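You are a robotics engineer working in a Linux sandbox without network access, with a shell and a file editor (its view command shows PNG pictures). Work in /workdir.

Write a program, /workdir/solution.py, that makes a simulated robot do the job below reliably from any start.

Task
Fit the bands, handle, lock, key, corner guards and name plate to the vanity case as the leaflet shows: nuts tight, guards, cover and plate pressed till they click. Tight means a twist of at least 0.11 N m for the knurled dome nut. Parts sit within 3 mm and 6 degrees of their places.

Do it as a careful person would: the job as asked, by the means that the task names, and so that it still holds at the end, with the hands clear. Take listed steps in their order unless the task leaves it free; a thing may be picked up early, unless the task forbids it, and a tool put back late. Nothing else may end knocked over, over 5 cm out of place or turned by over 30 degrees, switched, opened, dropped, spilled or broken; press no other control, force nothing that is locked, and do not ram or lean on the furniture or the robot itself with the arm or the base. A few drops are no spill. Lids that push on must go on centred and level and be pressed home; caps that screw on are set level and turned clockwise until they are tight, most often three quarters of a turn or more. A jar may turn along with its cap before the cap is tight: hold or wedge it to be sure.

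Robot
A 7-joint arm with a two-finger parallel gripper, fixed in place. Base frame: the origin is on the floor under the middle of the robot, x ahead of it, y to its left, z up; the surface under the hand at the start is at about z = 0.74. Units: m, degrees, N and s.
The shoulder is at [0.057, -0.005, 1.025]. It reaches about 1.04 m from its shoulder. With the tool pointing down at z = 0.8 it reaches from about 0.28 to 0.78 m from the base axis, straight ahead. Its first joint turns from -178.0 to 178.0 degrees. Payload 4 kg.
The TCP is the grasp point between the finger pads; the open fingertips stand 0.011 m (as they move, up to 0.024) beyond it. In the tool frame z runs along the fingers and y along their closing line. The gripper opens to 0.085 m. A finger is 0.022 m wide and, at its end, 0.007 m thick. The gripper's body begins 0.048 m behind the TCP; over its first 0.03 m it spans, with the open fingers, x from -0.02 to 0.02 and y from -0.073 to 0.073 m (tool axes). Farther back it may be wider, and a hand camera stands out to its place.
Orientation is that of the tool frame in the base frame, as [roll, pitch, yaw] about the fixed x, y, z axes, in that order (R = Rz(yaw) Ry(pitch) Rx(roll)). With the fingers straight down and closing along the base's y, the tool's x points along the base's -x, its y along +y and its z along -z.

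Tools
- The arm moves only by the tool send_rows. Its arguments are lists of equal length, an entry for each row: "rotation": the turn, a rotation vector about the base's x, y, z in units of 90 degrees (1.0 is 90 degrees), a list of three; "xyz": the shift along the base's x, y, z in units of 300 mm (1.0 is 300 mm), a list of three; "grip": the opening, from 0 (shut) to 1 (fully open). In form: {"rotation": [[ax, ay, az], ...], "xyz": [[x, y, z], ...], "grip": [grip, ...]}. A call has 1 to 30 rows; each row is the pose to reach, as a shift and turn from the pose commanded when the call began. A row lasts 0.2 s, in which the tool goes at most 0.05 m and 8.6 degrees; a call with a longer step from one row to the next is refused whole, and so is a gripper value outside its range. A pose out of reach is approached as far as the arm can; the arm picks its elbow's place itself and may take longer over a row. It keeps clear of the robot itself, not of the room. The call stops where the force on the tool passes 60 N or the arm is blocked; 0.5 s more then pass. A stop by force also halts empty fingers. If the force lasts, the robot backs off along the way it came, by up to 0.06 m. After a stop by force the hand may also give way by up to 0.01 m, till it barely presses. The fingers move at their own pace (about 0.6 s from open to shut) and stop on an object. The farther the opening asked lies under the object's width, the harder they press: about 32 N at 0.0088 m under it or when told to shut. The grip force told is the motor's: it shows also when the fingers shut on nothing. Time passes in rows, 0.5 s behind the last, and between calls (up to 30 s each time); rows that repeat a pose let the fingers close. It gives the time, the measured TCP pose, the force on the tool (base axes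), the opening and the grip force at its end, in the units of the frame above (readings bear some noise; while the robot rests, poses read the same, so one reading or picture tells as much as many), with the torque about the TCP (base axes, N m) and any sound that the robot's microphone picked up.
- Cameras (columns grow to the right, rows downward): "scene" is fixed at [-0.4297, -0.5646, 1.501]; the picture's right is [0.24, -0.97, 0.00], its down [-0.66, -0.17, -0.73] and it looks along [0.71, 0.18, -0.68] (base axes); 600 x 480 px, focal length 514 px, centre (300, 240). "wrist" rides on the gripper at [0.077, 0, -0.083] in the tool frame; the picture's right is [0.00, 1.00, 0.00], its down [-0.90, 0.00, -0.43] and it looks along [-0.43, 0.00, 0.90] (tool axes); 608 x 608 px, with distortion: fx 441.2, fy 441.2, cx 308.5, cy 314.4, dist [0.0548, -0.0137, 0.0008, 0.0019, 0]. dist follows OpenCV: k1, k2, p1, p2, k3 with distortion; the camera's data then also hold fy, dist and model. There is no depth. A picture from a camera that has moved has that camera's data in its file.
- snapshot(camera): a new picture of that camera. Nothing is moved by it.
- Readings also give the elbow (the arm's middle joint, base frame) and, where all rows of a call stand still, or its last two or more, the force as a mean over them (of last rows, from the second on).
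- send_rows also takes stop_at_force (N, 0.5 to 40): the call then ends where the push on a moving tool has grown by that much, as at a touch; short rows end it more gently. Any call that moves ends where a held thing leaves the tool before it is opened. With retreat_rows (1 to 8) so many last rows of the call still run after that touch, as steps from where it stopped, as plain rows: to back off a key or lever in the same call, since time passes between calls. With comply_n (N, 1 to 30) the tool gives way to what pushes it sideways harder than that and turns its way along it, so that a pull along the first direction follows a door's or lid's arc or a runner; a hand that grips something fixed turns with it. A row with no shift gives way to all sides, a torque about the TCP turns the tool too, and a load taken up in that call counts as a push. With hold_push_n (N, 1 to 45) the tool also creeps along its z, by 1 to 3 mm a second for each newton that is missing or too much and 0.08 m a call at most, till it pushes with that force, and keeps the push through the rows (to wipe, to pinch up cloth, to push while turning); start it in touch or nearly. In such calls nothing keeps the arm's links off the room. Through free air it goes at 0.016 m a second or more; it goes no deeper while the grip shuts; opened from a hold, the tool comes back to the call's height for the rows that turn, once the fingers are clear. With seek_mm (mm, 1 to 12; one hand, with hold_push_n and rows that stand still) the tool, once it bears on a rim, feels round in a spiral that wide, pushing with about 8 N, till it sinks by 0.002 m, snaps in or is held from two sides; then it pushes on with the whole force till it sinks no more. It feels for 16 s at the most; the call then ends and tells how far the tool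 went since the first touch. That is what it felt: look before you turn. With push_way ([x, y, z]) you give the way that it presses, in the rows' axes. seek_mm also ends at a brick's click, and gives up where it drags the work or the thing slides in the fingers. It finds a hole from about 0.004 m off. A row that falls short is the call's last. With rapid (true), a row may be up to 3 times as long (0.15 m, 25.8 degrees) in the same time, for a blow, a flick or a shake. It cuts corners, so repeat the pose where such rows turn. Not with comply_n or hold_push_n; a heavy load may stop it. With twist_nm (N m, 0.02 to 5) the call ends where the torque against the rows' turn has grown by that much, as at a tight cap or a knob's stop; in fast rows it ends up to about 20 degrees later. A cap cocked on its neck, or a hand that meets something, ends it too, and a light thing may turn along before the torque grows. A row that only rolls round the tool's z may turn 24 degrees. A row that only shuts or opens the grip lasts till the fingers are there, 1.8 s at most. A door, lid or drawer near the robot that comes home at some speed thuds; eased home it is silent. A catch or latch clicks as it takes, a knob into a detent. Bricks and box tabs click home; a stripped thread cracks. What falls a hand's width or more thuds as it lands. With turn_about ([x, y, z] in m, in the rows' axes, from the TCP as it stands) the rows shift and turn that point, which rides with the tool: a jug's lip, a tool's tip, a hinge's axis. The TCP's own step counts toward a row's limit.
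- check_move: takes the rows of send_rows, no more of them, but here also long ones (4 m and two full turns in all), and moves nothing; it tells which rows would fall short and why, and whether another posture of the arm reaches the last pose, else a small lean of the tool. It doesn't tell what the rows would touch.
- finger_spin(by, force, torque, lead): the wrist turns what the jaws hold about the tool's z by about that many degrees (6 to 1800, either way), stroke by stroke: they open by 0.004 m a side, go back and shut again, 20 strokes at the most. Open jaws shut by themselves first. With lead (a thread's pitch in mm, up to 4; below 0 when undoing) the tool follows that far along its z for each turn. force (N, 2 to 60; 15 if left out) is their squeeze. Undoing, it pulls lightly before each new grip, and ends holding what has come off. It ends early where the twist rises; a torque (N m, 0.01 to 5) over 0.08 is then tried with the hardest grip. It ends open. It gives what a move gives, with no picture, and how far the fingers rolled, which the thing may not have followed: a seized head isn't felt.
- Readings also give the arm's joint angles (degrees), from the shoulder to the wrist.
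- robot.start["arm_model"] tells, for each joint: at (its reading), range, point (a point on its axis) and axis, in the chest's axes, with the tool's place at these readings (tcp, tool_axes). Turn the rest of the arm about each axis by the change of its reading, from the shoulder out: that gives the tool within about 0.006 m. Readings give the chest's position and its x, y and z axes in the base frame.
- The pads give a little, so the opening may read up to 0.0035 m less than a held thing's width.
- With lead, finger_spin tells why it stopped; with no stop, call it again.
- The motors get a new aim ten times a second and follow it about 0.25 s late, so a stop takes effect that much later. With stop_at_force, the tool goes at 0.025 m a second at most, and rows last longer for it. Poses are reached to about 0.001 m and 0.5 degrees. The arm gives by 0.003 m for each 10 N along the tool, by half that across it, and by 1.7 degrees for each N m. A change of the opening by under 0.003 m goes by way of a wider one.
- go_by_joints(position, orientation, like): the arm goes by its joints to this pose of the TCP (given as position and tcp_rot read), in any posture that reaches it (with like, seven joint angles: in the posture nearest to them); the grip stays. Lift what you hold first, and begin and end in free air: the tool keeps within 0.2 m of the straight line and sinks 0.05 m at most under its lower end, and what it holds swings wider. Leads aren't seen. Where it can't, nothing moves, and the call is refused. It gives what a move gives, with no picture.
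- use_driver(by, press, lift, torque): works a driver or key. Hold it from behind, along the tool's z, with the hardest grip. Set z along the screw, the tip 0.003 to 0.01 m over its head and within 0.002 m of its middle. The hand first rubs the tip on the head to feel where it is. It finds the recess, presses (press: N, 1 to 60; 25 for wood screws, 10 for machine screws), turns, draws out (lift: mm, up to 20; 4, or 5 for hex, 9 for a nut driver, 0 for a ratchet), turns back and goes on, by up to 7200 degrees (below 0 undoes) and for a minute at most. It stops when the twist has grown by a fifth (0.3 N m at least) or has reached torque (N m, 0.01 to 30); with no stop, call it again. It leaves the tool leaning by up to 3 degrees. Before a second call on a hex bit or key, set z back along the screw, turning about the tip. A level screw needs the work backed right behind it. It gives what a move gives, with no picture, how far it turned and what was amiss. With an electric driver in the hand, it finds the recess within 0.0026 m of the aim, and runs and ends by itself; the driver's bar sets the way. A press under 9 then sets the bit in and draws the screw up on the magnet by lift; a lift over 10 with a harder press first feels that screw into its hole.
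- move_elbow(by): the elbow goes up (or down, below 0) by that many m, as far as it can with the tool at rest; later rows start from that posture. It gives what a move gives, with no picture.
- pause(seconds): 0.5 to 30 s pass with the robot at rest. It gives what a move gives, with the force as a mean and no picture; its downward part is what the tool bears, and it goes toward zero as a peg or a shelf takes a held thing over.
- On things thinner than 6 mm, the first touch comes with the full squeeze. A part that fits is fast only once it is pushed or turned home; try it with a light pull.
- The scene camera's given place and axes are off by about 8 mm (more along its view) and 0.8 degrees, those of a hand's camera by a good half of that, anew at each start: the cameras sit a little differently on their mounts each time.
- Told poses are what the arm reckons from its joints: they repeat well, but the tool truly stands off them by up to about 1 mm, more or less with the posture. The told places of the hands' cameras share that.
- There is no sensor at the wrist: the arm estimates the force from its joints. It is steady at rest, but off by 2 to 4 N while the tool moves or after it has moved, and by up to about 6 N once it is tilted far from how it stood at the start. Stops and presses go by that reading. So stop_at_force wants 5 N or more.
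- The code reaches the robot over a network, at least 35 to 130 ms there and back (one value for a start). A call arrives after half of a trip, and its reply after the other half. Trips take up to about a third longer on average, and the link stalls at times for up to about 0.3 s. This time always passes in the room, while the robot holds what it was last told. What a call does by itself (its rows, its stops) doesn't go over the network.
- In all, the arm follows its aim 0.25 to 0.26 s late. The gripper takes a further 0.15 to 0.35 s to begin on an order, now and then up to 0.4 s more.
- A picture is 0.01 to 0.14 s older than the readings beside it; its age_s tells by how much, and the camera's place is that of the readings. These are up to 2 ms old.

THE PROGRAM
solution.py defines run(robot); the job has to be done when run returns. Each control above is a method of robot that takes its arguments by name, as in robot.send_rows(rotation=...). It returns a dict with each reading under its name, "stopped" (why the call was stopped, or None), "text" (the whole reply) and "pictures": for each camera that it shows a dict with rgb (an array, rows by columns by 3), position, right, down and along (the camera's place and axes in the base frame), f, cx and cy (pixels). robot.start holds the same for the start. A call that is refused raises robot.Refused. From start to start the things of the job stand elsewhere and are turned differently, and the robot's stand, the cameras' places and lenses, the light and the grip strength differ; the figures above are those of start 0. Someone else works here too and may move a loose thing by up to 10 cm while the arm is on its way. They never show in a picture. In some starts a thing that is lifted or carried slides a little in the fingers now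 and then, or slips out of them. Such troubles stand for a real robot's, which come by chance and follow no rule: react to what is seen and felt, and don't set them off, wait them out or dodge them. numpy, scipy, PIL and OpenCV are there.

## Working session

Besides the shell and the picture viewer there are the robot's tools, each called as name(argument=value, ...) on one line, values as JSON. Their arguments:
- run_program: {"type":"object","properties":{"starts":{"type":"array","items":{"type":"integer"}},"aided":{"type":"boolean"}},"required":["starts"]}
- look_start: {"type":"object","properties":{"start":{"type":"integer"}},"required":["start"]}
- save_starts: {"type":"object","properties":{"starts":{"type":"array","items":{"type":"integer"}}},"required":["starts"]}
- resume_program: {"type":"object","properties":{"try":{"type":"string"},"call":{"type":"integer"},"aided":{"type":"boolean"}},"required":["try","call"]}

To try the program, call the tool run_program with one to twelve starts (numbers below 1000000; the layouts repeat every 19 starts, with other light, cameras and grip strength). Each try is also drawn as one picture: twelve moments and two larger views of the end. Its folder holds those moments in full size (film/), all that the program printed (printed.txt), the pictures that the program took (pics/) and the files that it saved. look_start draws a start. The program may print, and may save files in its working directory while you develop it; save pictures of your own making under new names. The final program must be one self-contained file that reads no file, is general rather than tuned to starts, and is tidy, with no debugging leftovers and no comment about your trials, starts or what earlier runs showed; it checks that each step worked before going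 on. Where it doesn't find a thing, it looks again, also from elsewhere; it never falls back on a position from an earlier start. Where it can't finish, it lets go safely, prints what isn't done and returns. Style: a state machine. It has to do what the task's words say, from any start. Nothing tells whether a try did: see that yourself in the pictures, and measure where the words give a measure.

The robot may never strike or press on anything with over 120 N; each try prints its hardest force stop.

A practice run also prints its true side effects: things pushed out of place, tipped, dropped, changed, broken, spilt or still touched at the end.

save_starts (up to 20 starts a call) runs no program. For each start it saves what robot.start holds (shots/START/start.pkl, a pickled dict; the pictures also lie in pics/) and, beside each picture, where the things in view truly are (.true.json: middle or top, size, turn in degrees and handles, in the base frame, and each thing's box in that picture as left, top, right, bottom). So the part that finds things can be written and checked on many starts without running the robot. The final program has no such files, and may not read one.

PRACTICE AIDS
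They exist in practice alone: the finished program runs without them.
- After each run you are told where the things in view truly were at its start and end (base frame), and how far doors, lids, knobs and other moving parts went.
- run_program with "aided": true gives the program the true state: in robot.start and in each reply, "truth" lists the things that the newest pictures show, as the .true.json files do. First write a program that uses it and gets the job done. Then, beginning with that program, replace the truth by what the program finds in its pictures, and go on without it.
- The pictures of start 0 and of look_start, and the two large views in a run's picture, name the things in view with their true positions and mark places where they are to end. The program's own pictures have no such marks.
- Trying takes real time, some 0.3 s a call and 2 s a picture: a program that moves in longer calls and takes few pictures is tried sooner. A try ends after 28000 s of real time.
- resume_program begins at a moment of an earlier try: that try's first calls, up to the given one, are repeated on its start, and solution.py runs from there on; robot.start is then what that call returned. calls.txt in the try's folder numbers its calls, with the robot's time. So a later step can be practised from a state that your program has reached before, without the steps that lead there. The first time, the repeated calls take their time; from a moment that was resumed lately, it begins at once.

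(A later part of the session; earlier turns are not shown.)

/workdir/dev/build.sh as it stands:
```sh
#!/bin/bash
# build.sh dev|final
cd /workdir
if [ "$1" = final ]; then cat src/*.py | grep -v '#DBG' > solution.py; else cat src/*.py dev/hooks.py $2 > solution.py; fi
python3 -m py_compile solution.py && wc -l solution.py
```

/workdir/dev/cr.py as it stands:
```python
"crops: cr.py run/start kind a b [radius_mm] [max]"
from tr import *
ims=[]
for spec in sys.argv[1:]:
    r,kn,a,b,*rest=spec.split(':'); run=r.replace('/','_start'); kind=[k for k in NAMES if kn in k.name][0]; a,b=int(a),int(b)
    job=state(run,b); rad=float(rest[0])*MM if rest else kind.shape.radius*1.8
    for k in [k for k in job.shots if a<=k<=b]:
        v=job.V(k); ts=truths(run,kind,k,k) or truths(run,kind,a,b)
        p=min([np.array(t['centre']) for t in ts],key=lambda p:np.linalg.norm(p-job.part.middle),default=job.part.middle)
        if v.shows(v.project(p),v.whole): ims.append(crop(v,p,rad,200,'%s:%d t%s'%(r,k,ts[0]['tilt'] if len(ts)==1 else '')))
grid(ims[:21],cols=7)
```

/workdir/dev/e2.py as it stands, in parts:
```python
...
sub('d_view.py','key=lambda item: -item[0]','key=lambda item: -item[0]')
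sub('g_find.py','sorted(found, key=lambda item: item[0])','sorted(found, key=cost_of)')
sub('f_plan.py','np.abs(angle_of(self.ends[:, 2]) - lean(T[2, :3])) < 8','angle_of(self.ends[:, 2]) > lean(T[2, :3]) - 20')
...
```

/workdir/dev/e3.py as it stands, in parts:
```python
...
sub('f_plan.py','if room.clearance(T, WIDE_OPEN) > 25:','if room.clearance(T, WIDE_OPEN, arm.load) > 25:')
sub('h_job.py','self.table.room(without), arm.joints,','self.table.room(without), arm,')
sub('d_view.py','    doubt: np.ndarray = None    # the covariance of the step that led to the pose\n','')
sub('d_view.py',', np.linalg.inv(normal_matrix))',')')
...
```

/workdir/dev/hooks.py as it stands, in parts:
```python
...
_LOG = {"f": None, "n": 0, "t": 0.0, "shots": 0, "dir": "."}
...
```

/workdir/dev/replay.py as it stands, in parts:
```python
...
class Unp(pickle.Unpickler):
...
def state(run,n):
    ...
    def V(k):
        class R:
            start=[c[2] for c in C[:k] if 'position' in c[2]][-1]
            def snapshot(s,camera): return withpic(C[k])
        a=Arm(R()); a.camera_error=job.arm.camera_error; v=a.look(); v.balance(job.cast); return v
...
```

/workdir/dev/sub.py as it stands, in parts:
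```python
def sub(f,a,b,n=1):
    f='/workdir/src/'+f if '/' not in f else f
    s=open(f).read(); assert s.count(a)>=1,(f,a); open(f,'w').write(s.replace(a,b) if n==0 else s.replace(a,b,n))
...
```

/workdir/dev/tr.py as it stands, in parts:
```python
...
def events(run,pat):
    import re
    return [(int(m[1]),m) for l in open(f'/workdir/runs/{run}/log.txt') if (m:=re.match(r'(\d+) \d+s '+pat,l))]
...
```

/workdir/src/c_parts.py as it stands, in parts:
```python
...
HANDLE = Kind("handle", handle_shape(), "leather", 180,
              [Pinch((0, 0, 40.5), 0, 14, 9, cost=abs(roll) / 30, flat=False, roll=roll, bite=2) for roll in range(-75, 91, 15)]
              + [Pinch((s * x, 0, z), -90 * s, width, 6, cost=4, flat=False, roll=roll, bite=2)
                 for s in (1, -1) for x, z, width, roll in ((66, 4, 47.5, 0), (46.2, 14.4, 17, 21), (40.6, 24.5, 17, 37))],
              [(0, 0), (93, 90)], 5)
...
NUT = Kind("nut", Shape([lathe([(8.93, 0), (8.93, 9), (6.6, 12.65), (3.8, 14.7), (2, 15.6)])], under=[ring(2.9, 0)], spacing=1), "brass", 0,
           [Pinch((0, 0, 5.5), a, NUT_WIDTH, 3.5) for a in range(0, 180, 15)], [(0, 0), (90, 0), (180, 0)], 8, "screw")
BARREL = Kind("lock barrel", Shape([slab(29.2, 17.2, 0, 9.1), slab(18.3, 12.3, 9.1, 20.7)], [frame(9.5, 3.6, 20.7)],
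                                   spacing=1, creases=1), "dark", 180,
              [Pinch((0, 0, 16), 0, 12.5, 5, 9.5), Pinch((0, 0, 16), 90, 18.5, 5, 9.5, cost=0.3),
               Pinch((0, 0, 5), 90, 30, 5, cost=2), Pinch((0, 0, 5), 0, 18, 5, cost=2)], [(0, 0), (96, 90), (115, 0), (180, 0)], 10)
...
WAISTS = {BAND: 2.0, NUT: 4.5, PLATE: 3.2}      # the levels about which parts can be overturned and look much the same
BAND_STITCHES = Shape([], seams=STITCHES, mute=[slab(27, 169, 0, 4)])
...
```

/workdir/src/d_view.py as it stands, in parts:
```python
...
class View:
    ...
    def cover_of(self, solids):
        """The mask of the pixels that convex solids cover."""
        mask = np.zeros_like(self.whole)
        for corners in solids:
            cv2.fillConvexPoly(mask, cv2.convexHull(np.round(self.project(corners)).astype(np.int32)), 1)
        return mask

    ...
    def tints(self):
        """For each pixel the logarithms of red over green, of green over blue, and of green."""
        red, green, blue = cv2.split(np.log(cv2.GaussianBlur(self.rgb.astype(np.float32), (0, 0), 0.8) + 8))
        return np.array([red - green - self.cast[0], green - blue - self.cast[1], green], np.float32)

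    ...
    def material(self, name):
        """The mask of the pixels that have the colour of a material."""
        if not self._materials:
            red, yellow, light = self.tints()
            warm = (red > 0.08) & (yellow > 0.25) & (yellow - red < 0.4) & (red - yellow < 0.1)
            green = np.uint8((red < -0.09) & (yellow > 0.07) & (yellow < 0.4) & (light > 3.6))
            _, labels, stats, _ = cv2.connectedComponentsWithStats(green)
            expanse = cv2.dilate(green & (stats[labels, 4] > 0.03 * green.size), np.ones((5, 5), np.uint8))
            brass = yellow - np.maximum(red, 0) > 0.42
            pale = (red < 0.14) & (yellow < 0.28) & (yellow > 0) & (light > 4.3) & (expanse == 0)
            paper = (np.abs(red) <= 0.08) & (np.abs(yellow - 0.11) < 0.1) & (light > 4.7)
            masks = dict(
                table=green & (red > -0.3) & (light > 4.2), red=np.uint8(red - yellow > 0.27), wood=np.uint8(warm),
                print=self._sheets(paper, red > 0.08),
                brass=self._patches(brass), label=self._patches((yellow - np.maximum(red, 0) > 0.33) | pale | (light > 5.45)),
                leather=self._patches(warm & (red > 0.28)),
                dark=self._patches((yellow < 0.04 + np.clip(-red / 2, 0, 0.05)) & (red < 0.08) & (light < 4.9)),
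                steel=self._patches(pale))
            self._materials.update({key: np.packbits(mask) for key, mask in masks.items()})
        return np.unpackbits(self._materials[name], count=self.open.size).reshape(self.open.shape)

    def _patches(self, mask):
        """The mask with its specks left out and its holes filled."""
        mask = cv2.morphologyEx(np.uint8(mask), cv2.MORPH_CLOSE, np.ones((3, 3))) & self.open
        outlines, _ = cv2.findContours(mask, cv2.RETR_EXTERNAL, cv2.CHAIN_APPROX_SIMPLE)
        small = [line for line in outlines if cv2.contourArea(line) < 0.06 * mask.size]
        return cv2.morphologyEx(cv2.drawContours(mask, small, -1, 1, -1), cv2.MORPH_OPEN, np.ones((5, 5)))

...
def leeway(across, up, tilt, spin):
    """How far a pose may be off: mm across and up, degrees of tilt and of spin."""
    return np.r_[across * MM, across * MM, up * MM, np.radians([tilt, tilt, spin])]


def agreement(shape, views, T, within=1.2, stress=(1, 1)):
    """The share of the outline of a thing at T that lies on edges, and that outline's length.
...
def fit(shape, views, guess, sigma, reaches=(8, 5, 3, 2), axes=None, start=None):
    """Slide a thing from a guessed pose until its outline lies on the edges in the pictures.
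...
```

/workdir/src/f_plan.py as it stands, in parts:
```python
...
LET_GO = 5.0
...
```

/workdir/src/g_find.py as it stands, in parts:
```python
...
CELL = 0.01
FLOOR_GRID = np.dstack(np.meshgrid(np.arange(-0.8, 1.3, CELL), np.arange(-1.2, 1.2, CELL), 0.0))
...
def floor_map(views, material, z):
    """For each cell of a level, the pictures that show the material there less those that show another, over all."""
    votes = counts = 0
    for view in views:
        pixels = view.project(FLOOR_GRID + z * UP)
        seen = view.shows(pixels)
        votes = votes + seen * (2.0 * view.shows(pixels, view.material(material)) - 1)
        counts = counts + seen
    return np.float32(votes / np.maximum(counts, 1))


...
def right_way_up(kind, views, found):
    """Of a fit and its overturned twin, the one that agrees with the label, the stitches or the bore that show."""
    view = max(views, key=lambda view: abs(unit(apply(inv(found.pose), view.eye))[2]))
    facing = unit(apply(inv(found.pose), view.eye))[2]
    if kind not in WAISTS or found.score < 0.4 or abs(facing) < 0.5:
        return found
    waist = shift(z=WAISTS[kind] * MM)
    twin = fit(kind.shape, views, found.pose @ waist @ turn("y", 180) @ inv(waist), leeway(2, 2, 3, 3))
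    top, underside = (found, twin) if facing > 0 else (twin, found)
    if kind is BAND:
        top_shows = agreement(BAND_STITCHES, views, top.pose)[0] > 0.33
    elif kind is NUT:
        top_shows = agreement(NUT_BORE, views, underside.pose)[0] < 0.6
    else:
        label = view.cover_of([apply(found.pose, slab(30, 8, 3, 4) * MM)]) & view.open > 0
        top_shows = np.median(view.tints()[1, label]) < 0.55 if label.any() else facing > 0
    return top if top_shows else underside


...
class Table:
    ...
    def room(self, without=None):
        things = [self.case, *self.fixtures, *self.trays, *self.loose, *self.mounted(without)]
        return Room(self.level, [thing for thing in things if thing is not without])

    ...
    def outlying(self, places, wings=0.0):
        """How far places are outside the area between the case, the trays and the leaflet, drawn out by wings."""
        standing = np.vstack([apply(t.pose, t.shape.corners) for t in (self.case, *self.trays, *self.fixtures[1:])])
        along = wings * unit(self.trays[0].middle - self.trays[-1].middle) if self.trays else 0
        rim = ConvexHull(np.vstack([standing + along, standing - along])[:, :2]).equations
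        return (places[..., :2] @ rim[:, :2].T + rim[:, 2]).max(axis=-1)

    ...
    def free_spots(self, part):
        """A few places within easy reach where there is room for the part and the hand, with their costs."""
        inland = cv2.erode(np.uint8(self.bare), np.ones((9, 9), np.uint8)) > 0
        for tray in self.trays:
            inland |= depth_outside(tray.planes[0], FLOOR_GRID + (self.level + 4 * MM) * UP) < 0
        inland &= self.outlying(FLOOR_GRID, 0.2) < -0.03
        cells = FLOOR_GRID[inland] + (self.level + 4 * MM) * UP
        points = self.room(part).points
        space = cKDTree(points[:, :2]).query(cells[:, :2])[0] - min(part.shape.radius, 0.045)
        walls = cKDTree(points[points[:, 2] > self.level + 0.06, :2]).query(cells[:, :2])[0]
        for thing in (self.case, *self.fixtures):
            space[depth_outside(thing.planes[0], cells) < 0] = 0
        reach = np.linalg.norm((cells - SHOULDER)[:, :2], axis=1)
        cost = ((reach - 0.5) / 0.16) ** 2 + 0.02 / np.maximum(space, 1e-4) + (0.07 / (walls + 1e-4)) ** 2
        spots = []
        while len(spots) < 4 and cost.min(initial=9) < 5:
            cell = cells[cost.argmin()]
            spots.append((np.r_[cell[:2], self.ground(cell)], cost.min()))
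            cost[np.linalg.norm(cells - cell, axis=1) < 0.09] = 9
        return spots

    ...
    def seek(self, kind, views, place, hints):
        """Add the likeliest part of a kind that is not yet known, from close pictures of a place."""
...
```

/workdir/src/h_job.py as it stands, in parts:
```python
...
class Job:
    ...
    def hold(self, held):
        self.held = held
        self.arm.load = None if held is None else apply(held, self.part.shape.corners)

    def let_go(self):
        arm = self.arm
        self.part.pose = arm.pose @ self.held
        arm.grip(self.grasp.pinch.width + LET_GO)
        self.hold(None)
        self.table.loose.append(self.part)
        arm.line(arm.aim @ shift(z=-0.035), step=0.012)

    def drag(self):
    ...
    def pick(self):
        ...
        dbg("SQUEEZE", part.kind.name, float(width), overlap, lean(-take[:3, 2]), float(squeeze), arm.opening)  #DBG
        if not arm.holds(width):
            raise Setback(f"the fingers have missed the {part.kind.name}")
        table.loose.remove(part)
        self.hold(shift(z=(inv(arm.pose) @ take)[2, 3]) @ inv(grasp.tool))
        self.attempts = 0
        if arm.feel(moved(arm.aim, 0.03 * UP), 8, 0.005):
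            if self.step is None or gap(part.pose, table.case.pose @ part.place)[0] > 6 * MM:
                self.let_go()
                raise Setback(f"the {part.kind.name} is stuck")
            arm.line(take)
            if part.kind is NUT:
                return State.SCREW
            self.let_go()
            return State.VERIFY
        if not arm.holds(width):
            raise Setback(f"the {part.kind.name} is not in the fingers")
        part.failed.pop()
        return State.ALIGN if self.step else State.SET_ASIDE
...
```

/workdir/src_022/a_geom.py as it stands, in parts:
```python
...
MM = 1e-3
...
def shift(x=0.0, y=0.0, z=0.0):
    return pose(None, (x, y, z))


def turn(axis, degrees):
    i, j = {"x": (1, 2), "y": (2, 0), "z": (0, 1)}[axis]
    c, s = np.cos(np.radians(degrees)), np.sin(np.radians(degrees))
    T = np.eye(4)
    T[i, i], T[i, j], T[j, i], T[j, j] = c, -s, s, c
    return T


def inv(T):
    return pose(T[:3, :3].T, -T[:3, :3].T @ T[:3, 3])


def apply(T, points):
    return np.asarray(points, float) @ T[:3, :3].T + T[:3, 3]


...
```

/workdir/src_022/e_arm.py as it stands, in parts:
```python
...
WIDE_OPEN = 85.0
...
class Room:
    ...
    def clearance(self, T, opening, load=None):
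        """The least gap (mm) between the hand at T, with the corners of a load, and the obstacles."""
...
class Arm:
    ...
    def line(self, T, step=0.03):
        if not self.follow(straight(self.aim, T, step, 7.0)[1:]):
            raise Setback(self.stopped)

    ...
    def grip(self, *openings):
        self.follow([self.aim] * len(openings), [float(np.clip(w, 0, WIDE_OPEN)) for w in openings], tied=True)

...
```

```bash
cd /workdir && cat > /tmp/e.py <<'E'
from sub import *
sub('g_find.py','''    waist = shift(z=WAISTS[kind] * MM)
    twin = fit(kind.shape, views, found.pose @ waist @ turn("y", 180) @ inv(waist), leeway(2, 2, 3, 3))
''','''    overturn = shift(z=2 * WAISTS[kind] * MM) @ turn("y", 180)
    twin = fit(kind.shape, views, found.pose @ overturn, leeway(2, 2, 3, 3))
''')
sub('g_find.py','agreement(BAND_STITCHES, views, top.pose)[0] > 0.33','agreement(BAND_STITCHES, views, underside.pose @ overturn)[0] > 0.15')
sub('g_find.py','''        inland &= self.outlying(FLOOR_GRID, 0.2) < -0.03
''','''        top = cv2.morphologyEx(np.uint8(self.bare | (self.outlying(FLOOR_GRID) < 0)), cv2.MORPH_CLOSE, np.ones((9, 9)))
        rim = np.minimum(cv2.distanceTransform(top, cv2.DIST_L2, 3) * CELL, 0.04 - self.outlying(FLOOR_GRID, 0.2))
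        inland &= rim > 0.07
''')
sub('g_find.py','''+ (0.07 / (walls + 1e-4)) ** 2
''','''+ (0.07 / (walls + 1e-4)) ** 2
        cost += ((0.08 + part.shape.radius) / rim[inland]) ** 2
''')
sub('g_find.py','''cost.min(initial=9) < 5''','''cost.min(initial=9) < 7''')
sub('h_job.py','''    def let_go(self):
        arm = self.arm
        self.part.pose = arm.pose @ self.held
        arm.grip(self.grasp.pinch.width + LET_GO)
        self.hold(None)
        self.table.loose.append(self.part)
        arm.line(arm.aim @ shift(z=-0.035), step=0.012)
''','''    def let_go(self, spare=LET_GO):
        arm = self.arm
        self.part.pose = arm.pose @ self.held
        arm.grip(self.grasp.pinch.width + spare)
        self.hold(None)
        self.table.loose.append(self.part)
        arm.line(arm.aim @ shift(z=-0.035), step=0.012)
''')
sub('h_job.py','''        self.let_go()
        kind, T = self.part.kind, self.part.pose
''','''        room, width = self.table.room(), self.grasp.pinch.width
        self.let_go(next((spare for spare in (26, 18, 11) if room.clearance(arm.pose, min(width + spare, WIDE_OPEN)) > 0.3), LET_GO))
        kind, T = self.part.kind, self.part.pose
''')
E
cat dev/sub.py; ./py /tmp/e.py; dev/build.sh dev; ./py dev/cr.py 024/1:barrel:52:120:45; cat src/e_arm.py
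```

```text
def sub(f,a,b,n=1):
    f='/workdir/src/'+f if '/' not in f else f
    s=open(f).read(); assert s.count(a)>=1,(f,a); open(f,'w').write(s.replace(a,b) if n==0 else s.replace(a,b,n))
def between(f,a,b,new):
    "replace from the start of a up to (not including) b"
    f='/workdir/src/'+f if '/' not in f else f
    s=open(f).read(); i=s.index(a); j=s.index(b,i+1) if b else len(s); open(f,'w').write(s[:i]+new+s[j:])
2570 solution.py
# ---------------------------------------------------------------- the arm and what it may run into

SHOULDER = np.array([0.06, 0.0, 1.025])
UPPER_ARM, FOREARM, HAND_LENGTH = 0.4208, 0.3143, 0.3095
FULL_SPAN = np.array([[-172, -120, -1, 14, -165, 10, -171], [172, 120, 1, 144, 165, 116, 171]])     # of the joints
EASY_SPAN = np.array([[-168, -115, -1, 25, -140, 18, -160], [168, 115, 1, 140, 140, 112, 160]])     # for making plans
CAMERA_MOUNT = shift(0.077, 0, -0.083) @ turn("y", -25.47) @ turn("z", 90)
WIDE_OPEN = 85.0
PAD_HALF_WIDTH, PAD_THICKNESS = 11.0, 6.7
GIVE = 0.3 * MM     # how far the arm yields to each newton along the tool
ROBOT_STAND = Shape([lathe([(65, -290), (65, 60)], sides=12), slab(200, 200, -330, -285)], spacing=10)


def joints_for(T, span=EASY_SPAN):
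    """Joint angles with the elbow up for a pose of the tool, or None if they are not within the span."""
    wrist = T[:3, 3] - HAND_LENGTH * T[:3, 2] - SHOULDER
    d = np.linalg.norm(wrist)
    if d >= UPPER_ARM + FOREARM or np.hypot(*wrist[:2]) < (0.17 if span is EASY_SPAN else 0.14):
        return None
    q1 = heading(wrist)
    q2 = lean(wrist / d) - np.degrees(np.arccos((UPPER_ARM ** 2 - FOREARM ** 2 + d * d) / (2 * d * UPPER_ARM)))
    q4 = np.degrees(np.arccos((d * d - UPPER_ARM ** 2 - FOREARM ** 2) / (2 * UPPER_ARM * FOREARM)))
    forearm = turn("z", q1) @ turn("y", q2 + q4)
    hand = forearm[:3, :3].T @ T[:3, 2]
    q5, q6 = -heading(hand), lean(hand)
    flange = forearm @ turn("z", -q5) @ turn("y", q6)
    q = np.array([q1, q2, 0.0, q4, q5, q6, wrap(180 - heading(flange[:3, :3].T @ T[:3, 0]))])
    return q if np.all((span[0] < q) & (q < span[1])) else None


def tool_at(q):
    return (shift(*SHOULDER) @ turn("z", q[0]) @ turn("y", q[1]) @ shift(z=UPPER_ARM)
            @ turn("z", -q[2]) @ turn("y", q[3]) @ shift(z=FOREARM)
            @ turn("z", -q[4]) @ turn("y", q[5]) @ shift(z=HAND_LENGTH) @ turn("z", 180 - q[6]))


def raised(T, z):
    """The pose lifted to at least z, and drawn in or out as far as the arm needs for that."""
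    T = moved(T, UP * max(z - T[2, 3], 0))
    wrist = T[:3, 3] - HAND_LENGTH * T[:3, 2] - SHOULDER
    out = unit(wrist * (1, 1, 0))
    for step in sorted(np.arange(-0.2, 0.12, 0.01), key=abs):
        if joints_for(moved(T, step * out)) is not None:
            return moved(T, step * out)
    return None


def fingertip(opening):
    """How far the fingertips stand beyond the TCP (mm)."""
    return np.sqrt(57.15 ** 2 - (opening / 2 - 5.5) ** 2) - 32.95


def finger_boxes(opening):
    """Pad, finger and links of either side in the tool's frame, as rows of x0, x1, y0, y1, z0, z1 (mm)."""
    tip, pad = fingertip(opening), opening / 2
    side = np.array([[-PAD_HALF_WIDTH, PAD_HALF_WIDTH, pad, pad + PAD_THICKNESS, tip - 38, tip],
                     [-7.5, 7.5, pad + 6, pad + 13, tip - 45, tip - 5],
                     [-14.5, 14.5, pad, pad + 20, -60, tip - 33],
                     [-19.5, 19.5, pad, pad + 34, -60, tip - 44]])
    return np.vstack([side, side[:, [0, 1, 3, 2, 4, 5]] * (1, 1, -1, -1, 1, 1)])


HAND_BOXES = np.array([[-23, 23, -76, 76, -105, -45],       # the gripper's body
                       [-42, 42, -45, 45, -150, -76],       # its housing
                       [-50, 50, -50, 50, -365, -135],      # the wrist
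                       [55, 106, -20, 20, -125, -72],       # the camera
                       [0, 82, -50, 50, -190, -118]])       # its bracket


def hand_boxes(opening):
    return np.vstack([finger_boxes(opening), HAND_BOXES]) * MM


def corners_of(boxes):
    return boxes[:, list(itertools.product((0, 1), (2, 3), (4, 5)))].reshape(-1, 3)


def gap_to(boxes, points):
    """How far the nearest of the points is outside the boxes."""
    return np.maximum(boxes[:, None, ::2] - points, points - boxes[:, None, 1::2]).max(axis=2).min(initial=1.0)


@dataclass(eq=False)
class Thing:
    shape: Shape
    pose: np.ndarray

    @property
    def middle(self):
        return apply(self.pose, self.shape.middle)

    @property
    def solids(self):
        return [apply(self.pose, solid) for solid in self.shape.solids]

    @property
    def planes(self):
        back = inv(self.pose)
        return [planes @ back for planes in self.shape.planes]


class Room:
    """The table and the things on it, as obstacles to the hand."""

    def __init__(self, table, things):
        self.table, self.things = table, things
        points = np.vstack([apply(thing.pose, thing.shape.point) for thing in things])
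        self.points = points[np.unique(np.round(points / (2.5 * MM)), axis=0, return_index=True)[1]]
        self.blocks = np.array([planes for thing in things for planes in thing.planes if len(planes) == 6])

    def clearance(self, T, opening, load=None):
        """The least gap (mm) between the hand at T, with the corners of a load, and the obstacles."""
        boxes = hand_boxes(opening)
        if load is not None:
            boxes = np.vstack([boxes, np.c_[load.min(axis=0), load.max(axis=0)].ravel()])
        corners = apply(T, corners_of(boxes))
        least = min(corners[:, 2].min() - self.table, 0.05,
                    (self.blocks[..., :3] @ corners.T + self.blocks[..., 3:]).max(axis=1).min())
        if least > 0:
            points = apply(inv(T), self.points)
            near = (points > boxes[:, ::2].min(axis=0) - least) & (points < boxes[:, 1::2].max(axis=0) + least)
            least = min(least, gap_to(boxes, points[near.all(axis=1)]))
        return least / MM

    def passable(self, path, opening, load, margin):
        """Whether a row of poses keeps the margin (mm), or near its ends not much less than they do."""
        ends = [(T, self.clearance(T, opening, load)) for T in (path[0], path[-1])]
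        return all(self.clearance(T, opening, load)
                   >= min(margin, *(room - 0.3 * abs(room) + 4 * margin * gap(T, end)[0] for end, room in ends))
                   for T in path[1:-1])


def screens(things, eye, middle, radius):
    """The solids of the things that may hide from the eye what lies within the radius of the middle."""
    sight = middle - eye
    found = []
    for thing in things:
        share = np.clip((thing.middle - eye) @ sight / (sight @ sight), 0, 1)
        if np.linalg.norm(eye + share * sight - thing.middle) < thing.shape.radius + radius:
            found += thing.planes
    return found


class Setback(Exception):
    """A step has not worked out."""


def straight(A, B, step=0.02, degrees=5.0):
    distance, angle = gap(A, B)
    n = int(np.ceil(max(distance / step, angle / degrees, 1)))
    return [between(A, B, k / n) for k in range(n + 1)]


def swing(q0, q1):
    n = int(np.abs(q1 - q0).max() / 2.5) + 1
    return [tool_at(q0 + (q1 - q0) * k / n) for k in range(n + 1)]


def drawn_in(q):
    """The posture next to this one in which the hand hangs down high over everything."""
    return np.array([q[0], 14, 0, 76, 0, 90, np.clip(q[6], *EASY_SPAN[:, 6])])


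class Arm:
    def __init__(self, robot):
        self.robot = robot
        self.reading = robot.start
        self.aim, self.aim_age = self.pose, 3       # the commanded pose, and how many readings that rests on
        self.asked = WIDE_OPEN
        self.camera_error = np.eye(4)
        self.load = None                            # the corners of what is held, in the tool's frame
        self.clicks = 0

    @property
    def pose(self):
        return pose(Rotation.from_euler("xyz", self.reading["tcp_rot"], degrees=True).as_matrix(),
                    self.reading["position"])

    @property
    def joints(self):
        return np.array(self.reading["joint angles"], float)

    @property
    def opening(self):
        return float(np.clip(self.reading["gripper_width"] / MM, 0, WIDE_OPEN))

    @property
    def stopped(self):
        return self.reading["stopped"] or ""

    def holds(self, width):
        """Whether the fingers have stopped on something about that wide (mm)."""
        return self.opening > self.asked + 0.4 * (width - self.asked) and abs(self.opening - width) < 5

    def note(self, reading, aim=None, tied=False):
        """Take a reply in. Where the robot has set its own aim, that is worked out from the readings.

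        A hand that is tied to something fixed stands off its aim, so its readings tell nothing of that.
        """
        self.reading = reading
        self.clicks += any(sound in str(reading.get("heard", "")) for sound in ("click", "snap"))
        if aim is not None and not self.stopped and tied:
            self.aim = aim
        elif aim is None or self.stopped or gap(aim, self.pose)[0] > 2 * MM or gap(aim, self.pose)[1] > 1.5:
            self.aim, self.aim_age = self.pose, 0
        else:
            self.aim_age += 1
            self.aim = between(aim, self.pose, 1 / self.aim_age)
        if "left the tool" in self.stopped and self.load is not None:
            raise Setback("the part has slipped out of the fingers")
        return not self.stopped

    def follow(self, path, openings=None, tied=False, **options):
        """Go through the poses; tell if nothing has stopped that."""
        openings = openings or [self.asked] * len(path)
        for first in range(0, len(path), 30):
            rows, grips = path[first:first + 30], openings[first:first + 30]
            reading = self.robot.send_rows(
                rotation=[(rotvec(T @ inv(self.aim)) / (np.pi / 2)).tolist() for T in rows],
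                xyz=[((T[:3, 3] - self.aim[:3, 3]) / 0.3).tolist() for T in rows],
                grip=[grip / WIDE_OPEN for grip in grips], **options)
            self.asked = grips[-1]
            if not self.note(reading, None if "hold_push_n" in options else rows[-1], tied):
                return "left the tool" in self.stopped and self.follow(path[first:], openings[first:], tied, **options)
        return True

    def line(self, T, step=0.03):
        if not self.follow(straight(self.aim, T, step, 7.0)[1:]):
            raise Setback(self.stopped)

    def feel(self, T, force, step=0.002):
        """Creep toward a pose; tell if the hand has touched something on the way."""
        return not self.follow(straight(self.aim, T, step)[1:], stop_at_force=force)

    def push(self, force, roll=0, **options):
        """Press downward, rolling by so many degrees meanwhile; give the pose that the tool got to."""
        angles = [0] * 4 + list(np.linspace(0, roll, int(np.ceil(roll / 8)) + 1)[1:])
        self.follow([self.aim @ turn("z", a) for a in angles], hold_push_n=force, push_way=[0, 0, -1], **options)
        reached = self.pose
        if not self.stopped:
            self.aim = moved(reached, -GIVE * max(self.reading["wrist_force"][2], 0) * UP)
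            self.follow([reached], tied=True)
        return reached

    def grip(self, *openings):
        self.follow([self.aim] * len(openings), [float(np.clip(w, 0, WIDE_OPEN)) for w in openings], tied=True)

    def rest(self):
        self.note(self.robot.pause(seconds=0.5), None if self.stopped else self.aim, tied=True)

    def ratchet(self, strokes, degrees, opening):
        """Shut the fingers, roll clockwise, open them and roll back, so many times."""
        angles = np.linspace(0, degrees, 4)
        path = [self.aim @ turn("z", a) for a in (*angles, *angles[::-1])]
        if not self.follow(path * strokes, ([0.0] * 4 + [opening] * 4) * strokes, tied=True):
            raise Setback(self.stopped)

    def jump(self, T):
        """Swing the joints to a pose."""
        q = joints_for(T, FULL_SPAN)
        try:
            self.aim_age = 10
            self.note(self.robot.go_by_joints(
                position=T[:3, 3].tolist(), like=q.tolist(),
                orientation=Rotation.from_matrix(T[:3, :3]).as_euler("xyz", degrees=True).tolist()), T)
        except self.robot.Refused:
            self.follow(swing(self.joints, q)[1:])
        if self.stopped:
            raise Setback(self.stopped)

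    def _short_way(self, A, B, room, margin=10):
        """Whether the joints can follow the straight way between two poses, and nothing is in it."""
        path = straight(A, B)
        joints = [joints_for(T, FULL_SPAN) for T in path[1:]]
        if any(q is None for q in joints) or np.abs(np.diff(joints, axis=0)).max(initial=0) > 25:
            return False
        return room.passable(path, self.opening, self.load, margin)

    def _free_swing(self, q0, q1, room, margin=40):
        return room.passable(swing(q0, q1), self.opening, self.load, margin)

    def _ways_up(self, T, room):
        """Rows of poses that lead from T up into free air, the lowest first."""
        for height in (0.17, 0.23, 0.30):
            for margin, back in itertools.product((10, 1), (0, 0.05, 0.1)):
                way = [T, T @ shift(z=-back), raised(T @ shift(z=-back), room.table + height)]
                if (way[-1] is not None and room.clearance(way[-1], self.opening, self.load) > 40
                        and all(gap(A, B)[0] < MM or self._short_way(A, B, room, margin) for A, B in zip(way, way[1:]))):
                    yield way
                    break

    def _way_out(self, T, room):
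        """Poses that lead out of a tight spot: back along the fingers, and then along a random tree of swings."""
        chance = np.random.default_rng(0)
        for margin in (12, 3):
            starts = [T @ shift(z=-back) for back in (0, 0.03, 0.06)]
            starts = [joints_for(B, FULL_SPAN) for B in starts if self._short_way(T, B, room, 1)]
            tree = [[q] for q in starts or [self.joints]]
            for _ in range(400):
                way = tree[chance.integers(len(tree))]
                q = way[-1] + 0.15 * (drawn_in(way[-1]) - way[-1]) + chance.normal(0, 8, 7) * (1, 1, 0, 1, 2, 2, 3)
                if joints_for(tool_at(q), FULL_SPAN) is not None and self._free_swing(way[-1], q, room, margin):
                    tree.append(way := way + [q])
                    if room.clearance(tool_at(q), self.opening, self.load) > 40 and self._free_swing(q, drawn_in(q), room):
                        return [T] + [B for q0, q1 in zip(way, way[1:]) for B in swing(q0, q1)]
        raise Setback("there is no free way for the hand")

    def _route(self, goal, room):
        """The way up from here, the poses to swing through, and the way down to the goal."""
        ups, downs = (list(self._ways_up(T, room)) for T in (self.aim, goal))
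        for tight in (False, True):
            for ways, T in ((ups, self.aim), (downs, goal)):
                if tight or not ways:
                    ways.append(self._way_out(T, room))
            pairs = sorted(itertools.product(ups, downs), key=lambda pair: sum(way[-1][2, 3] for way in pair))
            for high, (up, down) in itertools.product(([], [0], [1], [0, 1]), pairs):
                ends = [joints_for(way[-1], FULL_SPAN) for way in (up, down)]
                route = [ends[0], *(drawn_in(ends[k]) for k in high), ends[1]]
                if all(self._free_swing(q0, q1, room) for q0, q1 in zip(route, route[1:])):
                    return up, [tool_at(q) for q in route[1:]], down[::-1]
        raise Setback("there is no free way for the hand")

    def _through(self, poses):
        path = [T for A, B in zip([self.aim, *poses], poses) if gap(A, B)[0] > 0.2 * MM or gap(A, B)[1] > 0.1
                for T in straight(A, B, 0.03, 7.0)[1:]]
        if not self.follow(path):
            raise Setback(self.stopped)

    def travel(self, goal, room):
        """Bring the tool to a pose through free air."""
        q = joints_for(goal, FULL_SPAN)
        if q is None:
            raise Setback("the place is out of reach")
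        for _ in range(2):
            down = [goal]
            if np.abs(q - self.joints).max() > 70 or not self._short_way(self.aim, goal, room):
                up, stops, down = self._route(goal, room)
                self._through(up)
                for T in stops:
                    self.jump(T)
            self._through(down)
            distance, angle = gap(self.pose, goal)
            if distance < 5 * MM and angle < 3:
                return
        raise Setback("the arm has fallen short of its aim")

    def look(self):
        """A new picture of the hand's camera, with the fingers left out."""
        view = View(self.robot.snapshot(camera="wrist")["pictures"]["wrist"])
        view.tool = pose((view.camera @ inv(CAMERA_MOUNT))[:3, :3], self.reading["position"])
        view.camera = view.tool @ CAMERA_MOUNT @ self.camera_error
        view.fingers = [apply(view.tool, box(*b) * MM) for b in finger_boxes(self.opening)]
        view.open = view.whole & ~view.halo_of(view.fingers, 4)
        return view
```

View /workdir/pics/a.png

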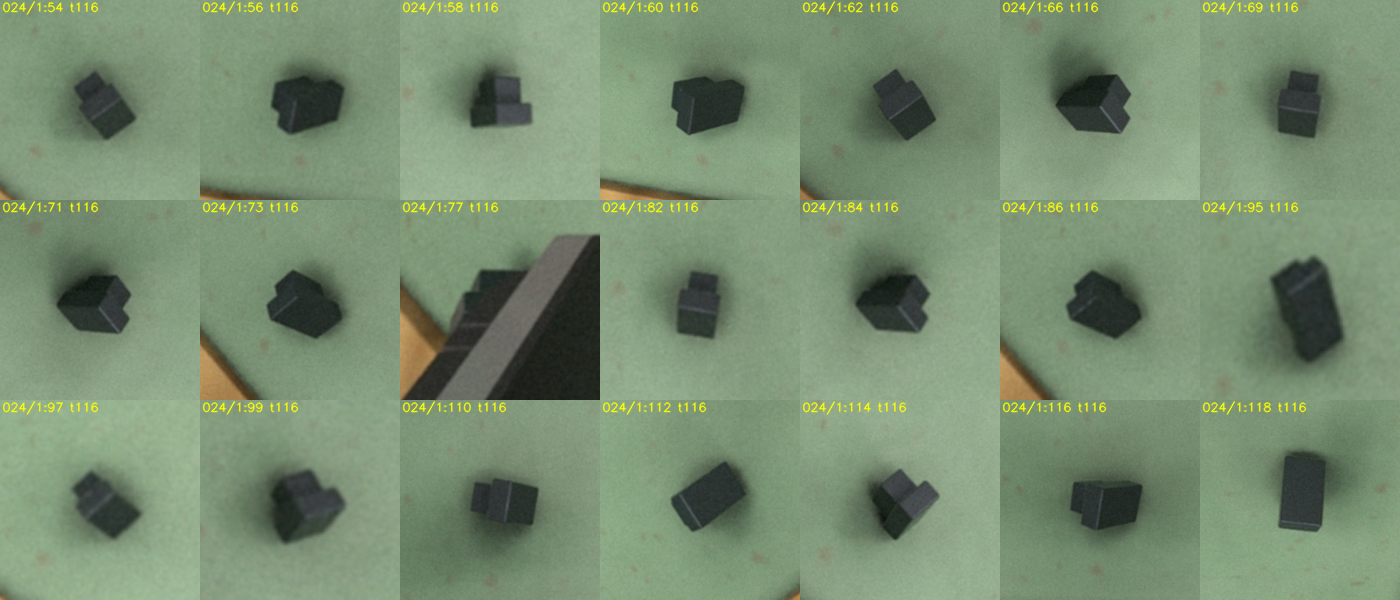

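```bash
cd /workdir && cat > /tmp/t.py <<'E'
from tr import *
lib._LOG['print']=False
for R in ('024','023','021'):
  for d in sorted(glob.glob(f'/workdir/runs/{R}_start*')):
    run=os.path.basename(d)
    for n,m in events(run,'== PLAN lock barrel')[:3]:
        job=state(run,n); lib._LOG['print']=False
        ks=[k for k in job.shots if k<=n][-(2+getattr(job.part,'fallen',0)):]
        if run=='024_start1' and n==120: ks=[60,62,66]
        T=job.part.pose; out=[]
        for k in ks:
            v=job.V(k); c=cv2.erode(v.cover_of([apply(T,s) for s in BARREL.shape.solids])&v.open,np.ones((5,5)))>0
            r,y,l=v.tints(); miss=c&(v.material('dark')==0); around=(cv2.dilate(np.uint8(c),np.ones((19,19)))>0)&(cv2.dilate(np.uint8(c),np.ones((11,11)))==0)
            out.append('%.2f %s a%.2f'%(miss.sum()/c.sum(), np.round([np.percentile(y[miss],85),np.percentile(l[miss],85)],2) if miss.sum()>20 else '',np.percentile(l[around],5)))
        print(run,n,round(job.part.score,2),*out,sep=' | ')
E
./py /tmp/t.py
```

```text
024_start1 | 38 | 0.8 | 0.16 [0.22 3.84] a4.42 | 0.03 [0.19 4.35] a4.74
024_start1 | 120 | 0.7 | 0.82 [0.17 4.08] a4.67 | 0.42 [0.17 4.08] a4.47 | 0.67 [0.21 4.17] a4.25
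024_start1 | 150 | 0.82 | 0.00  a4.68 | 0.19 [0.21 4.27] a4.68 | 0.12 [0.21 4.06] a4.59
024_start3 | 38 | 0.68 | 0.30 [0.24 3.9 ] a3.90 | 0.22 [0.15 4.36] a4.38
024_start3 | 62 | 0.73 | 0.23 [0.57 3.39] a3.76 | 0.07 [0.42 4.25] a4.41 | 0.62 [0.37 3.85] a4.34
024_start3 | 85 | 0.77 | 0.36 [0.21 3.94] a4.00 | 0.10 [0.47 3.95] a4.36 | 0.63 [0.54 3.93] a4.21
023_start0 | 53 | 0.75 | 0.06 [0.22 4.07] a4.38 | 0.25 [0.2  4.25] a4.69 | 0.38 [0.23 3.94] a4.53
023_start0 | 79 | 0.74 | 0.17 [0.22 3.8 ] a4.35 | 0.00  a4.30 | 0.17 [0.21 3.91] a4.04
023_start0 | 105 | 0.75 | 0.06 [0.15 4.15] a4.60 | 0.11 [0.25 3.89] a4.17 | 0.72 [0.15 4.04] a4.43
023_start14 | 38 | 0.84 | 0.00  a4.20 | 0.11 [0.22 4.04] a4.20
023_start14 | 64 | 0.79 | 0.04 [0.23 3.82] a4.13 | 0.08 [0.23 3.73] a3.99 | 0.23 [0.18 3.64] a4.16
023_start14 | 88 | 0.77 | 0.03 [0.13 3.71] a3.27 | 0.22 [0.14 5.23] a3.04
023_start6 | 38 | 0.75 | 0.06 [0.25 3.85] a3.70 | 0.26 [0.26 3.96] a4.36
023_start6 | 66 | 0.74 | 0.15 [0.07 2.97] a3.78 | 0.03 [0.08 3.5 ] a3.40 | 0.15 [0.11 3.5 ] a3.63
023_start6 | 90 | 0.7 | 0.05 [0.13 3.25] a3.46 | 0.15 [0.12 5.  ] a3.06
021_start11 | 602 | 0.59 | 0.07 [0.21 4.14] a4.29 | 0.06 [0.19 4.33] a4.72
021_start13 | 759 | 0.78 | 0.07 [0.23 3.77] a4.21 | 0.04 [0.17 4.19] a4.69
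021_start14 | 761 | 0.71 | 0.19 [0.26 3.32] a3.82 | 0.27 [0.24 3.41] a3.94
021_start15 | 664 | 0.76 | 0.06 [0.2 4.3] a4.61 | 0.34 [0.2  4.19] a4.78
021_start16 | 611 | 0.75 | 0.04 [0.2  4.18] a4.63 | 0.42 [0.21 4.07] a4.49
021_start5 | 664 | 0.83 | 0.17 [0.19 3.91] a4.57 | 0.00  a4.64
021_start6 | 770 | 0.75 | 0.08 [0.28 3.86] a3.77 | 0.15 [0.3  4.07] a4.33
021_start7 | 695 | 0.8 | 0.00  a4.39 | 0.23 [0.35 4.03] a4.32
021_start8 | 672 | 0.8 | 0.21 [0.58 3.76] a3.97 | 0.04 [0.31 4.13] a4.45
```

```bash
cd /workdir && cat > /tmp/e.py <<'E'
from sub import *
sub('d_view.py','''                steel=self._patches(pale))''','''                dim=self._patches((yellow < 0.26) & (red < 0.08) & (light < 4.2)), steel=self._patches(pale))''')
sub('g_find.py','''        for view in views:
            cover = view.cover_of([apply(found.pose, solid) for solid in kind.shape.solids]) & view.open
            patch = view.material(kind.material)
''','''        for view, material in itertools.product(views, [kind.material] + ["dim"] * (kind is BARREL)):
            cover = view.cover_of([apply(found.pose, solid) for solid in kind.shape.solids]) & view.open
            patch = view.material(material)
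''')
E
./py /tmp/e.py; dev/build.sh dev; cat > /tmp/t.py <<'E'
from tr import *
job=state('024_start1',57); t=job.table
t.seek(BARREL,[job.V(k) for k in (54,56,58)],np.r_[job.astray[:2],t.level+.01],[])
job=state('024_start9',326); t=job.table; job.part.pose=job.grasp.start; print(job.at,t.free_spots(job.part))
for r,n in (('024_start4',38),('024_start1',38),('024_start3',38),('024_start17',38),('021_start13',38),('021_start10',38),('021_start18',38),('021_start5',38)):
    job=state(r,n); t=job.table
    for k in (HANDLE,NUT):
        p=[p for p in t.loose if p.kind is k][0]; print(r,k.name,[(np.round(a[:2],2).tolist(),round(c,1)) for a,c in t.free_spots(p)])
E
./py /tmp/t.py | sed 's/np.float64//g'
```

```text
2570 solution.py
0 0s ransack lock barrel Fit(0.74 649 [-3.5 -701.9 757.0 y120.4 t114.2])
(326, 'PICK') [(array([ 0.68, -0.07,  0.74]), (1.8928686003979163)), (array([0.64, 0.05, 0.74]), (2.0894465634978836)), (array([ 0.42 , -0.11 ,  0.749]), (2.618595386742915)), (array([ 0.77, -0.09,  0.74]), (3.5726045252762613))]
024_start4 handle [([0.33, -0.35], (2.2)), ([0.07, -0.59], (2.2)), ([0.71, 0.01], (3.1)), ([0.77, -0.06], (4.1))]
024_start4 nut [([0.07, -0.58], (1.0)), ([0.32, -0.35], (1.2)), ([0.54, -0.14], (1.3)), ([0.56, -0.23], (1.5))]
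024_start1 handle [([0.33, -0.32], (3.1)), ([0.43, -0.24], (3.6)), ([0.11, -0.53], (3.6)), ([0.79, -0.01], (4.3))]
024_start1 nut [([0.1, -0.55], (0.9)), ([0.59, -0.19], (1.5)), ([0.16, -0.48], (1.5)), ([0.31, -0.33], (1.7))]
024_start3 handle [([0.42, -0.46], (2.1)), ([0.42, -0.25], (2.2)), ([0.41, 0.52], (2.4)), ([0.67, -0.26], (2.8))]
024_start3 nut [([0.44, -0.27], (0.9)), ([0.42, -0.46], (0.9)), ([0.56, -0.25], (1.1)), ([0.4, 0.5], (1.2))]
024_start17 handle [([0.42, -0.31], (2.1)), ([0.67, -0.32], (3.0)), ([0.39, -0.56], (3.2)), ([0.41, 0.52], (3.3))]
024_start17 nut [([0.43, -0.32], (0.8)), ([0.56, -0.29], (1.1)), ([0.39, -0.41], (1.2)), ([0.49, 0.26], (1.4))]
021_start13 handle [([0.18, -0.5], (1.8)), ([0.7, 0.06], (2.7)), ([0.01, -0.67], (3.0)), ([0.61, -0.35], (3.9))]
021_start13 nut [([0.17, -0.51], (0.7)), ([0.08, -0.55], (1.3)), ([0.56, -0.15], (1.3)), ([0.68, 0.07], (1.4))]
021_start10 handle [([0.09, -0.5], (1.9)), ([0.7, 0.09], (2.8)), ([-0.07, -0.65], (2.8)), ([0.39, -0.2], (2.9))]
021_start10 nut [([0.09, -0.5], (0.8)), ([0.53, -0.09], (1.2)), ([0.0, -0.55], (1.3)), ([0.08, -0.61], (1.4))]
021_start18 handle [([0.12, -0.48], (2.0)), ([0.68, -0.26], (2.6)), ([0.74, -0.19], (3.3)), ([0.67, 0.19], (3.6))]
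021_start18 nut [([0.12, -0.48], (0.8)), ([0.11, -0.59], (1.1)), ([0.03, -0.52], (1.2)), ([0.25, -0.54], (1.4))]
021_start5 handle [([0.5, -0.25], (1.5)), ([0.16, -0.52], (2.1)), ([0.59, -0.44], (2.8)), ([0.47, -0.56], (2.9))]
021_start5 nut [([0.16, -0.52], (0.8)), ([0.49, -0.2], (1.0)), ([0.61, -0.15], (1.3)), ([0.14, -0.62], (1.5))]
```

```bash
cd /workdir && cp -r src src_025 && dev/build.sh dev && cat dev/hooks.py
```

```text
2570 solution.py


import pickle, time as _time, traceback
np.set_printoptions(precision=3, suppress=True, linewidth=200)
_LOG = {"f": None, "n": 0, "t": 0.0, "shots": 0, "dir": "."}
def _fmt(x):
    if isinstance(x, Fit): return "Fit(%.2f %d %s)" % (x.score, x.length, _fmt(x.pose))
    if isinstance(x, Part): return "\n   <%s %.2f %s>" % (x.kind.name, x.score, _fmt(x.pose))
    if isinstance(x, np.ndarray) and x.shape == (4, 4):
        if gap(x, np.eye(4))[1] < 20: return "[%.2f %.2f %.2f | %.1f %.1f %.1f]" % (*x[:3, 3] * 1000, *np.degrees(rotvec(x)))
        return "[%.1f %.1f %.1f y%.1f t%.1f]" % (*x[:3, 3] * 1000, heading(x[:3, 0]), lean(x[:3, 2]))
    if isinstance(x, float): return "%.3f" % x
    if isinstance(x, (tuple, list)): return "(" + " ".join(map(_fmt, x)) + ")"
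    return str(x)
def dbg(*a, show=False):
    line = "%d %.0fs " % (_LOG["n"], _LOG["t"]) + " ".join(map(_fmt, a))
    if _LOG["f"]: _LOG["f"].write(line + "\n"); _LOG["f"].flush()
    elif _LOG.get("print"): print(line)
def shot(view, items, tag):
    if not _LOG["f"]: return
    outs = [view.outline(s, T)[1] for s, T in items]
    px = view.project(apply(items[0][1], items[0][0].corners)).clip(0, 608); c = (px.min(0) + px.max(0)) / 2; r = np.ptp(px, axis=0).max() / 2 + 25
    k = 250 / r; M = np.array([[k, 0, 250 - c[0] * k], [0, k, 250 - c[1] * k]]); im = cv2.warpAffine(view.rgb, M, (500, 500), flags=cv2.INTER_CUBIC)
    for p, col in zip(outs, [(0, 255, 255), (255, 0, 255), (0, 0, 255)] * 9):
        for q in p @ M[:, :2].T + M[:, 2]: cv2.circle(im, (int(q[0] * 16), int(q[1] * 16)), 12, col, -1, cv2.LINE_AA, 4)
    cv2.putText(im, "%d %s" % (_LOG["n"], tag), (3, 16), 0, 0.55, (255, 255, 255), 1, cv2.LINE_AA)
    _LOG.setdefault("ims", []).append((_LOG["n"], tag, cv2.imencode(".jpg", im)[1]))
def _mem():
    except Exception: return [0, 9999]
class _Spy:
    def __init__(s, robot): s.r = robot; s.start = robot.start; s.Refused = robot.Refused; s.calls = [("start", {}, s.slim(robot.start))]
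    def slim(s, r):
        r = dict(r); r["pictures"] = {c: {k: v for k, v in p.items() if k != "rgb"} for c, p in (r.get("pictures") or {}).items()}; return r
    def __getattr__(s, name):
        def call(**kw):
            if _mem()[1] < 250: dbg("LOW MEMORY", _mem()); raise MemoryError
            try: r = getattr(s.r, name)(**kw)
            except s.Refused as e: s.calls.append((name, kw, str(e))); dbg("   REFUSED", name, e); raise
            s.calls.append((name, kw, s.slim(r))); _LOG["n"] += 1; _LOG["t"] = r.get("time", _LOG["t"])
            if "position" in r:
                dbg("   .", name, len(kw.get("grip", [])), {k: v for k, v in kw.items() if k not in ("rotation", "xyz", "grip", "position", "orientation", "like")} or "",
                    "w%.1f" % (r["gripper_width"] * 1000), "F", np.array(r["wrist_force"]).round(1), "Mz", r["wrist_torque"][2], "z%.1f" % (r["position"][2] * 1000), "q", ",".join("%d" % x for x in r["joint angles"]), (r["stopped"] or "")[8:70],
                    *["%s=%s" % (k, v) for k, v in r.items() if k not in s.start and not k.startswith(("joints allow", "stopped", "mean force")) and k not in ("stopped", "text", "truth")])
            return r
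        return call
def keep(job, name):
    import io
    names = {id(v): k for k, v in globals().items() if isinstance(v, (Shape, Kind))}
    names.update({id(v.shape): k + ".shape" for k, v in globals().items() if isinstance(v, Kind)})
    memo = {}
    def plain(x):
        if id(x) in memo: return memo[id(x)]
        if id(x) in names or isinstance(x, (View, _Spy)): return x
        if isinstance(x, (list, tuple)): o = memo[id(x)] = type(x)(map(plain, x)); return o
        if isinstance(x, (Job, Arm, Table, Thing, Grasp, Pinch, Fit)):
            o = memo[id(x)] = {"__c": type(x).__name__}; o.update({k: plain(v) for k, v in vars(x).items()}); return o
        return x
    class P(pickle.Pickler):
        def persistent_id(s, x): return "-" if isinstance(x, (View, _Spy, Enum, Exception)) else names.get(id(x))
    if name == "CHOOSE": dbg("mem", _mem(), _time.strftime("%H:%M:%S"), _time.process_time())
    if _LOG["f"]: b = io.BytesIO(); P(b).dump(plain(job)); _LOG.setdefault("states", []).append((_LOG["n"], name, b.getvalue()))
def run(robot):
    _LOG["f"] = open("log.txt", "w"); spy = _Spy(robot); t = _time.process_time()
    try: Job(spy).run()
    except Exception: dbg(traceback.format_exc()); print(traceback.format_exc()[-400:])
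    dbg("cpu", _time.process_time() - t, "mem", _mem())
    pickle.dump(spy.calls, open("calls.pkl", "wb")); pickle.dump(_LOG.get("ims", []), open("shots.pkl", "wb")); pickle.dump(_LOG.get("states", []), open("states.pkl", "wb"))
```

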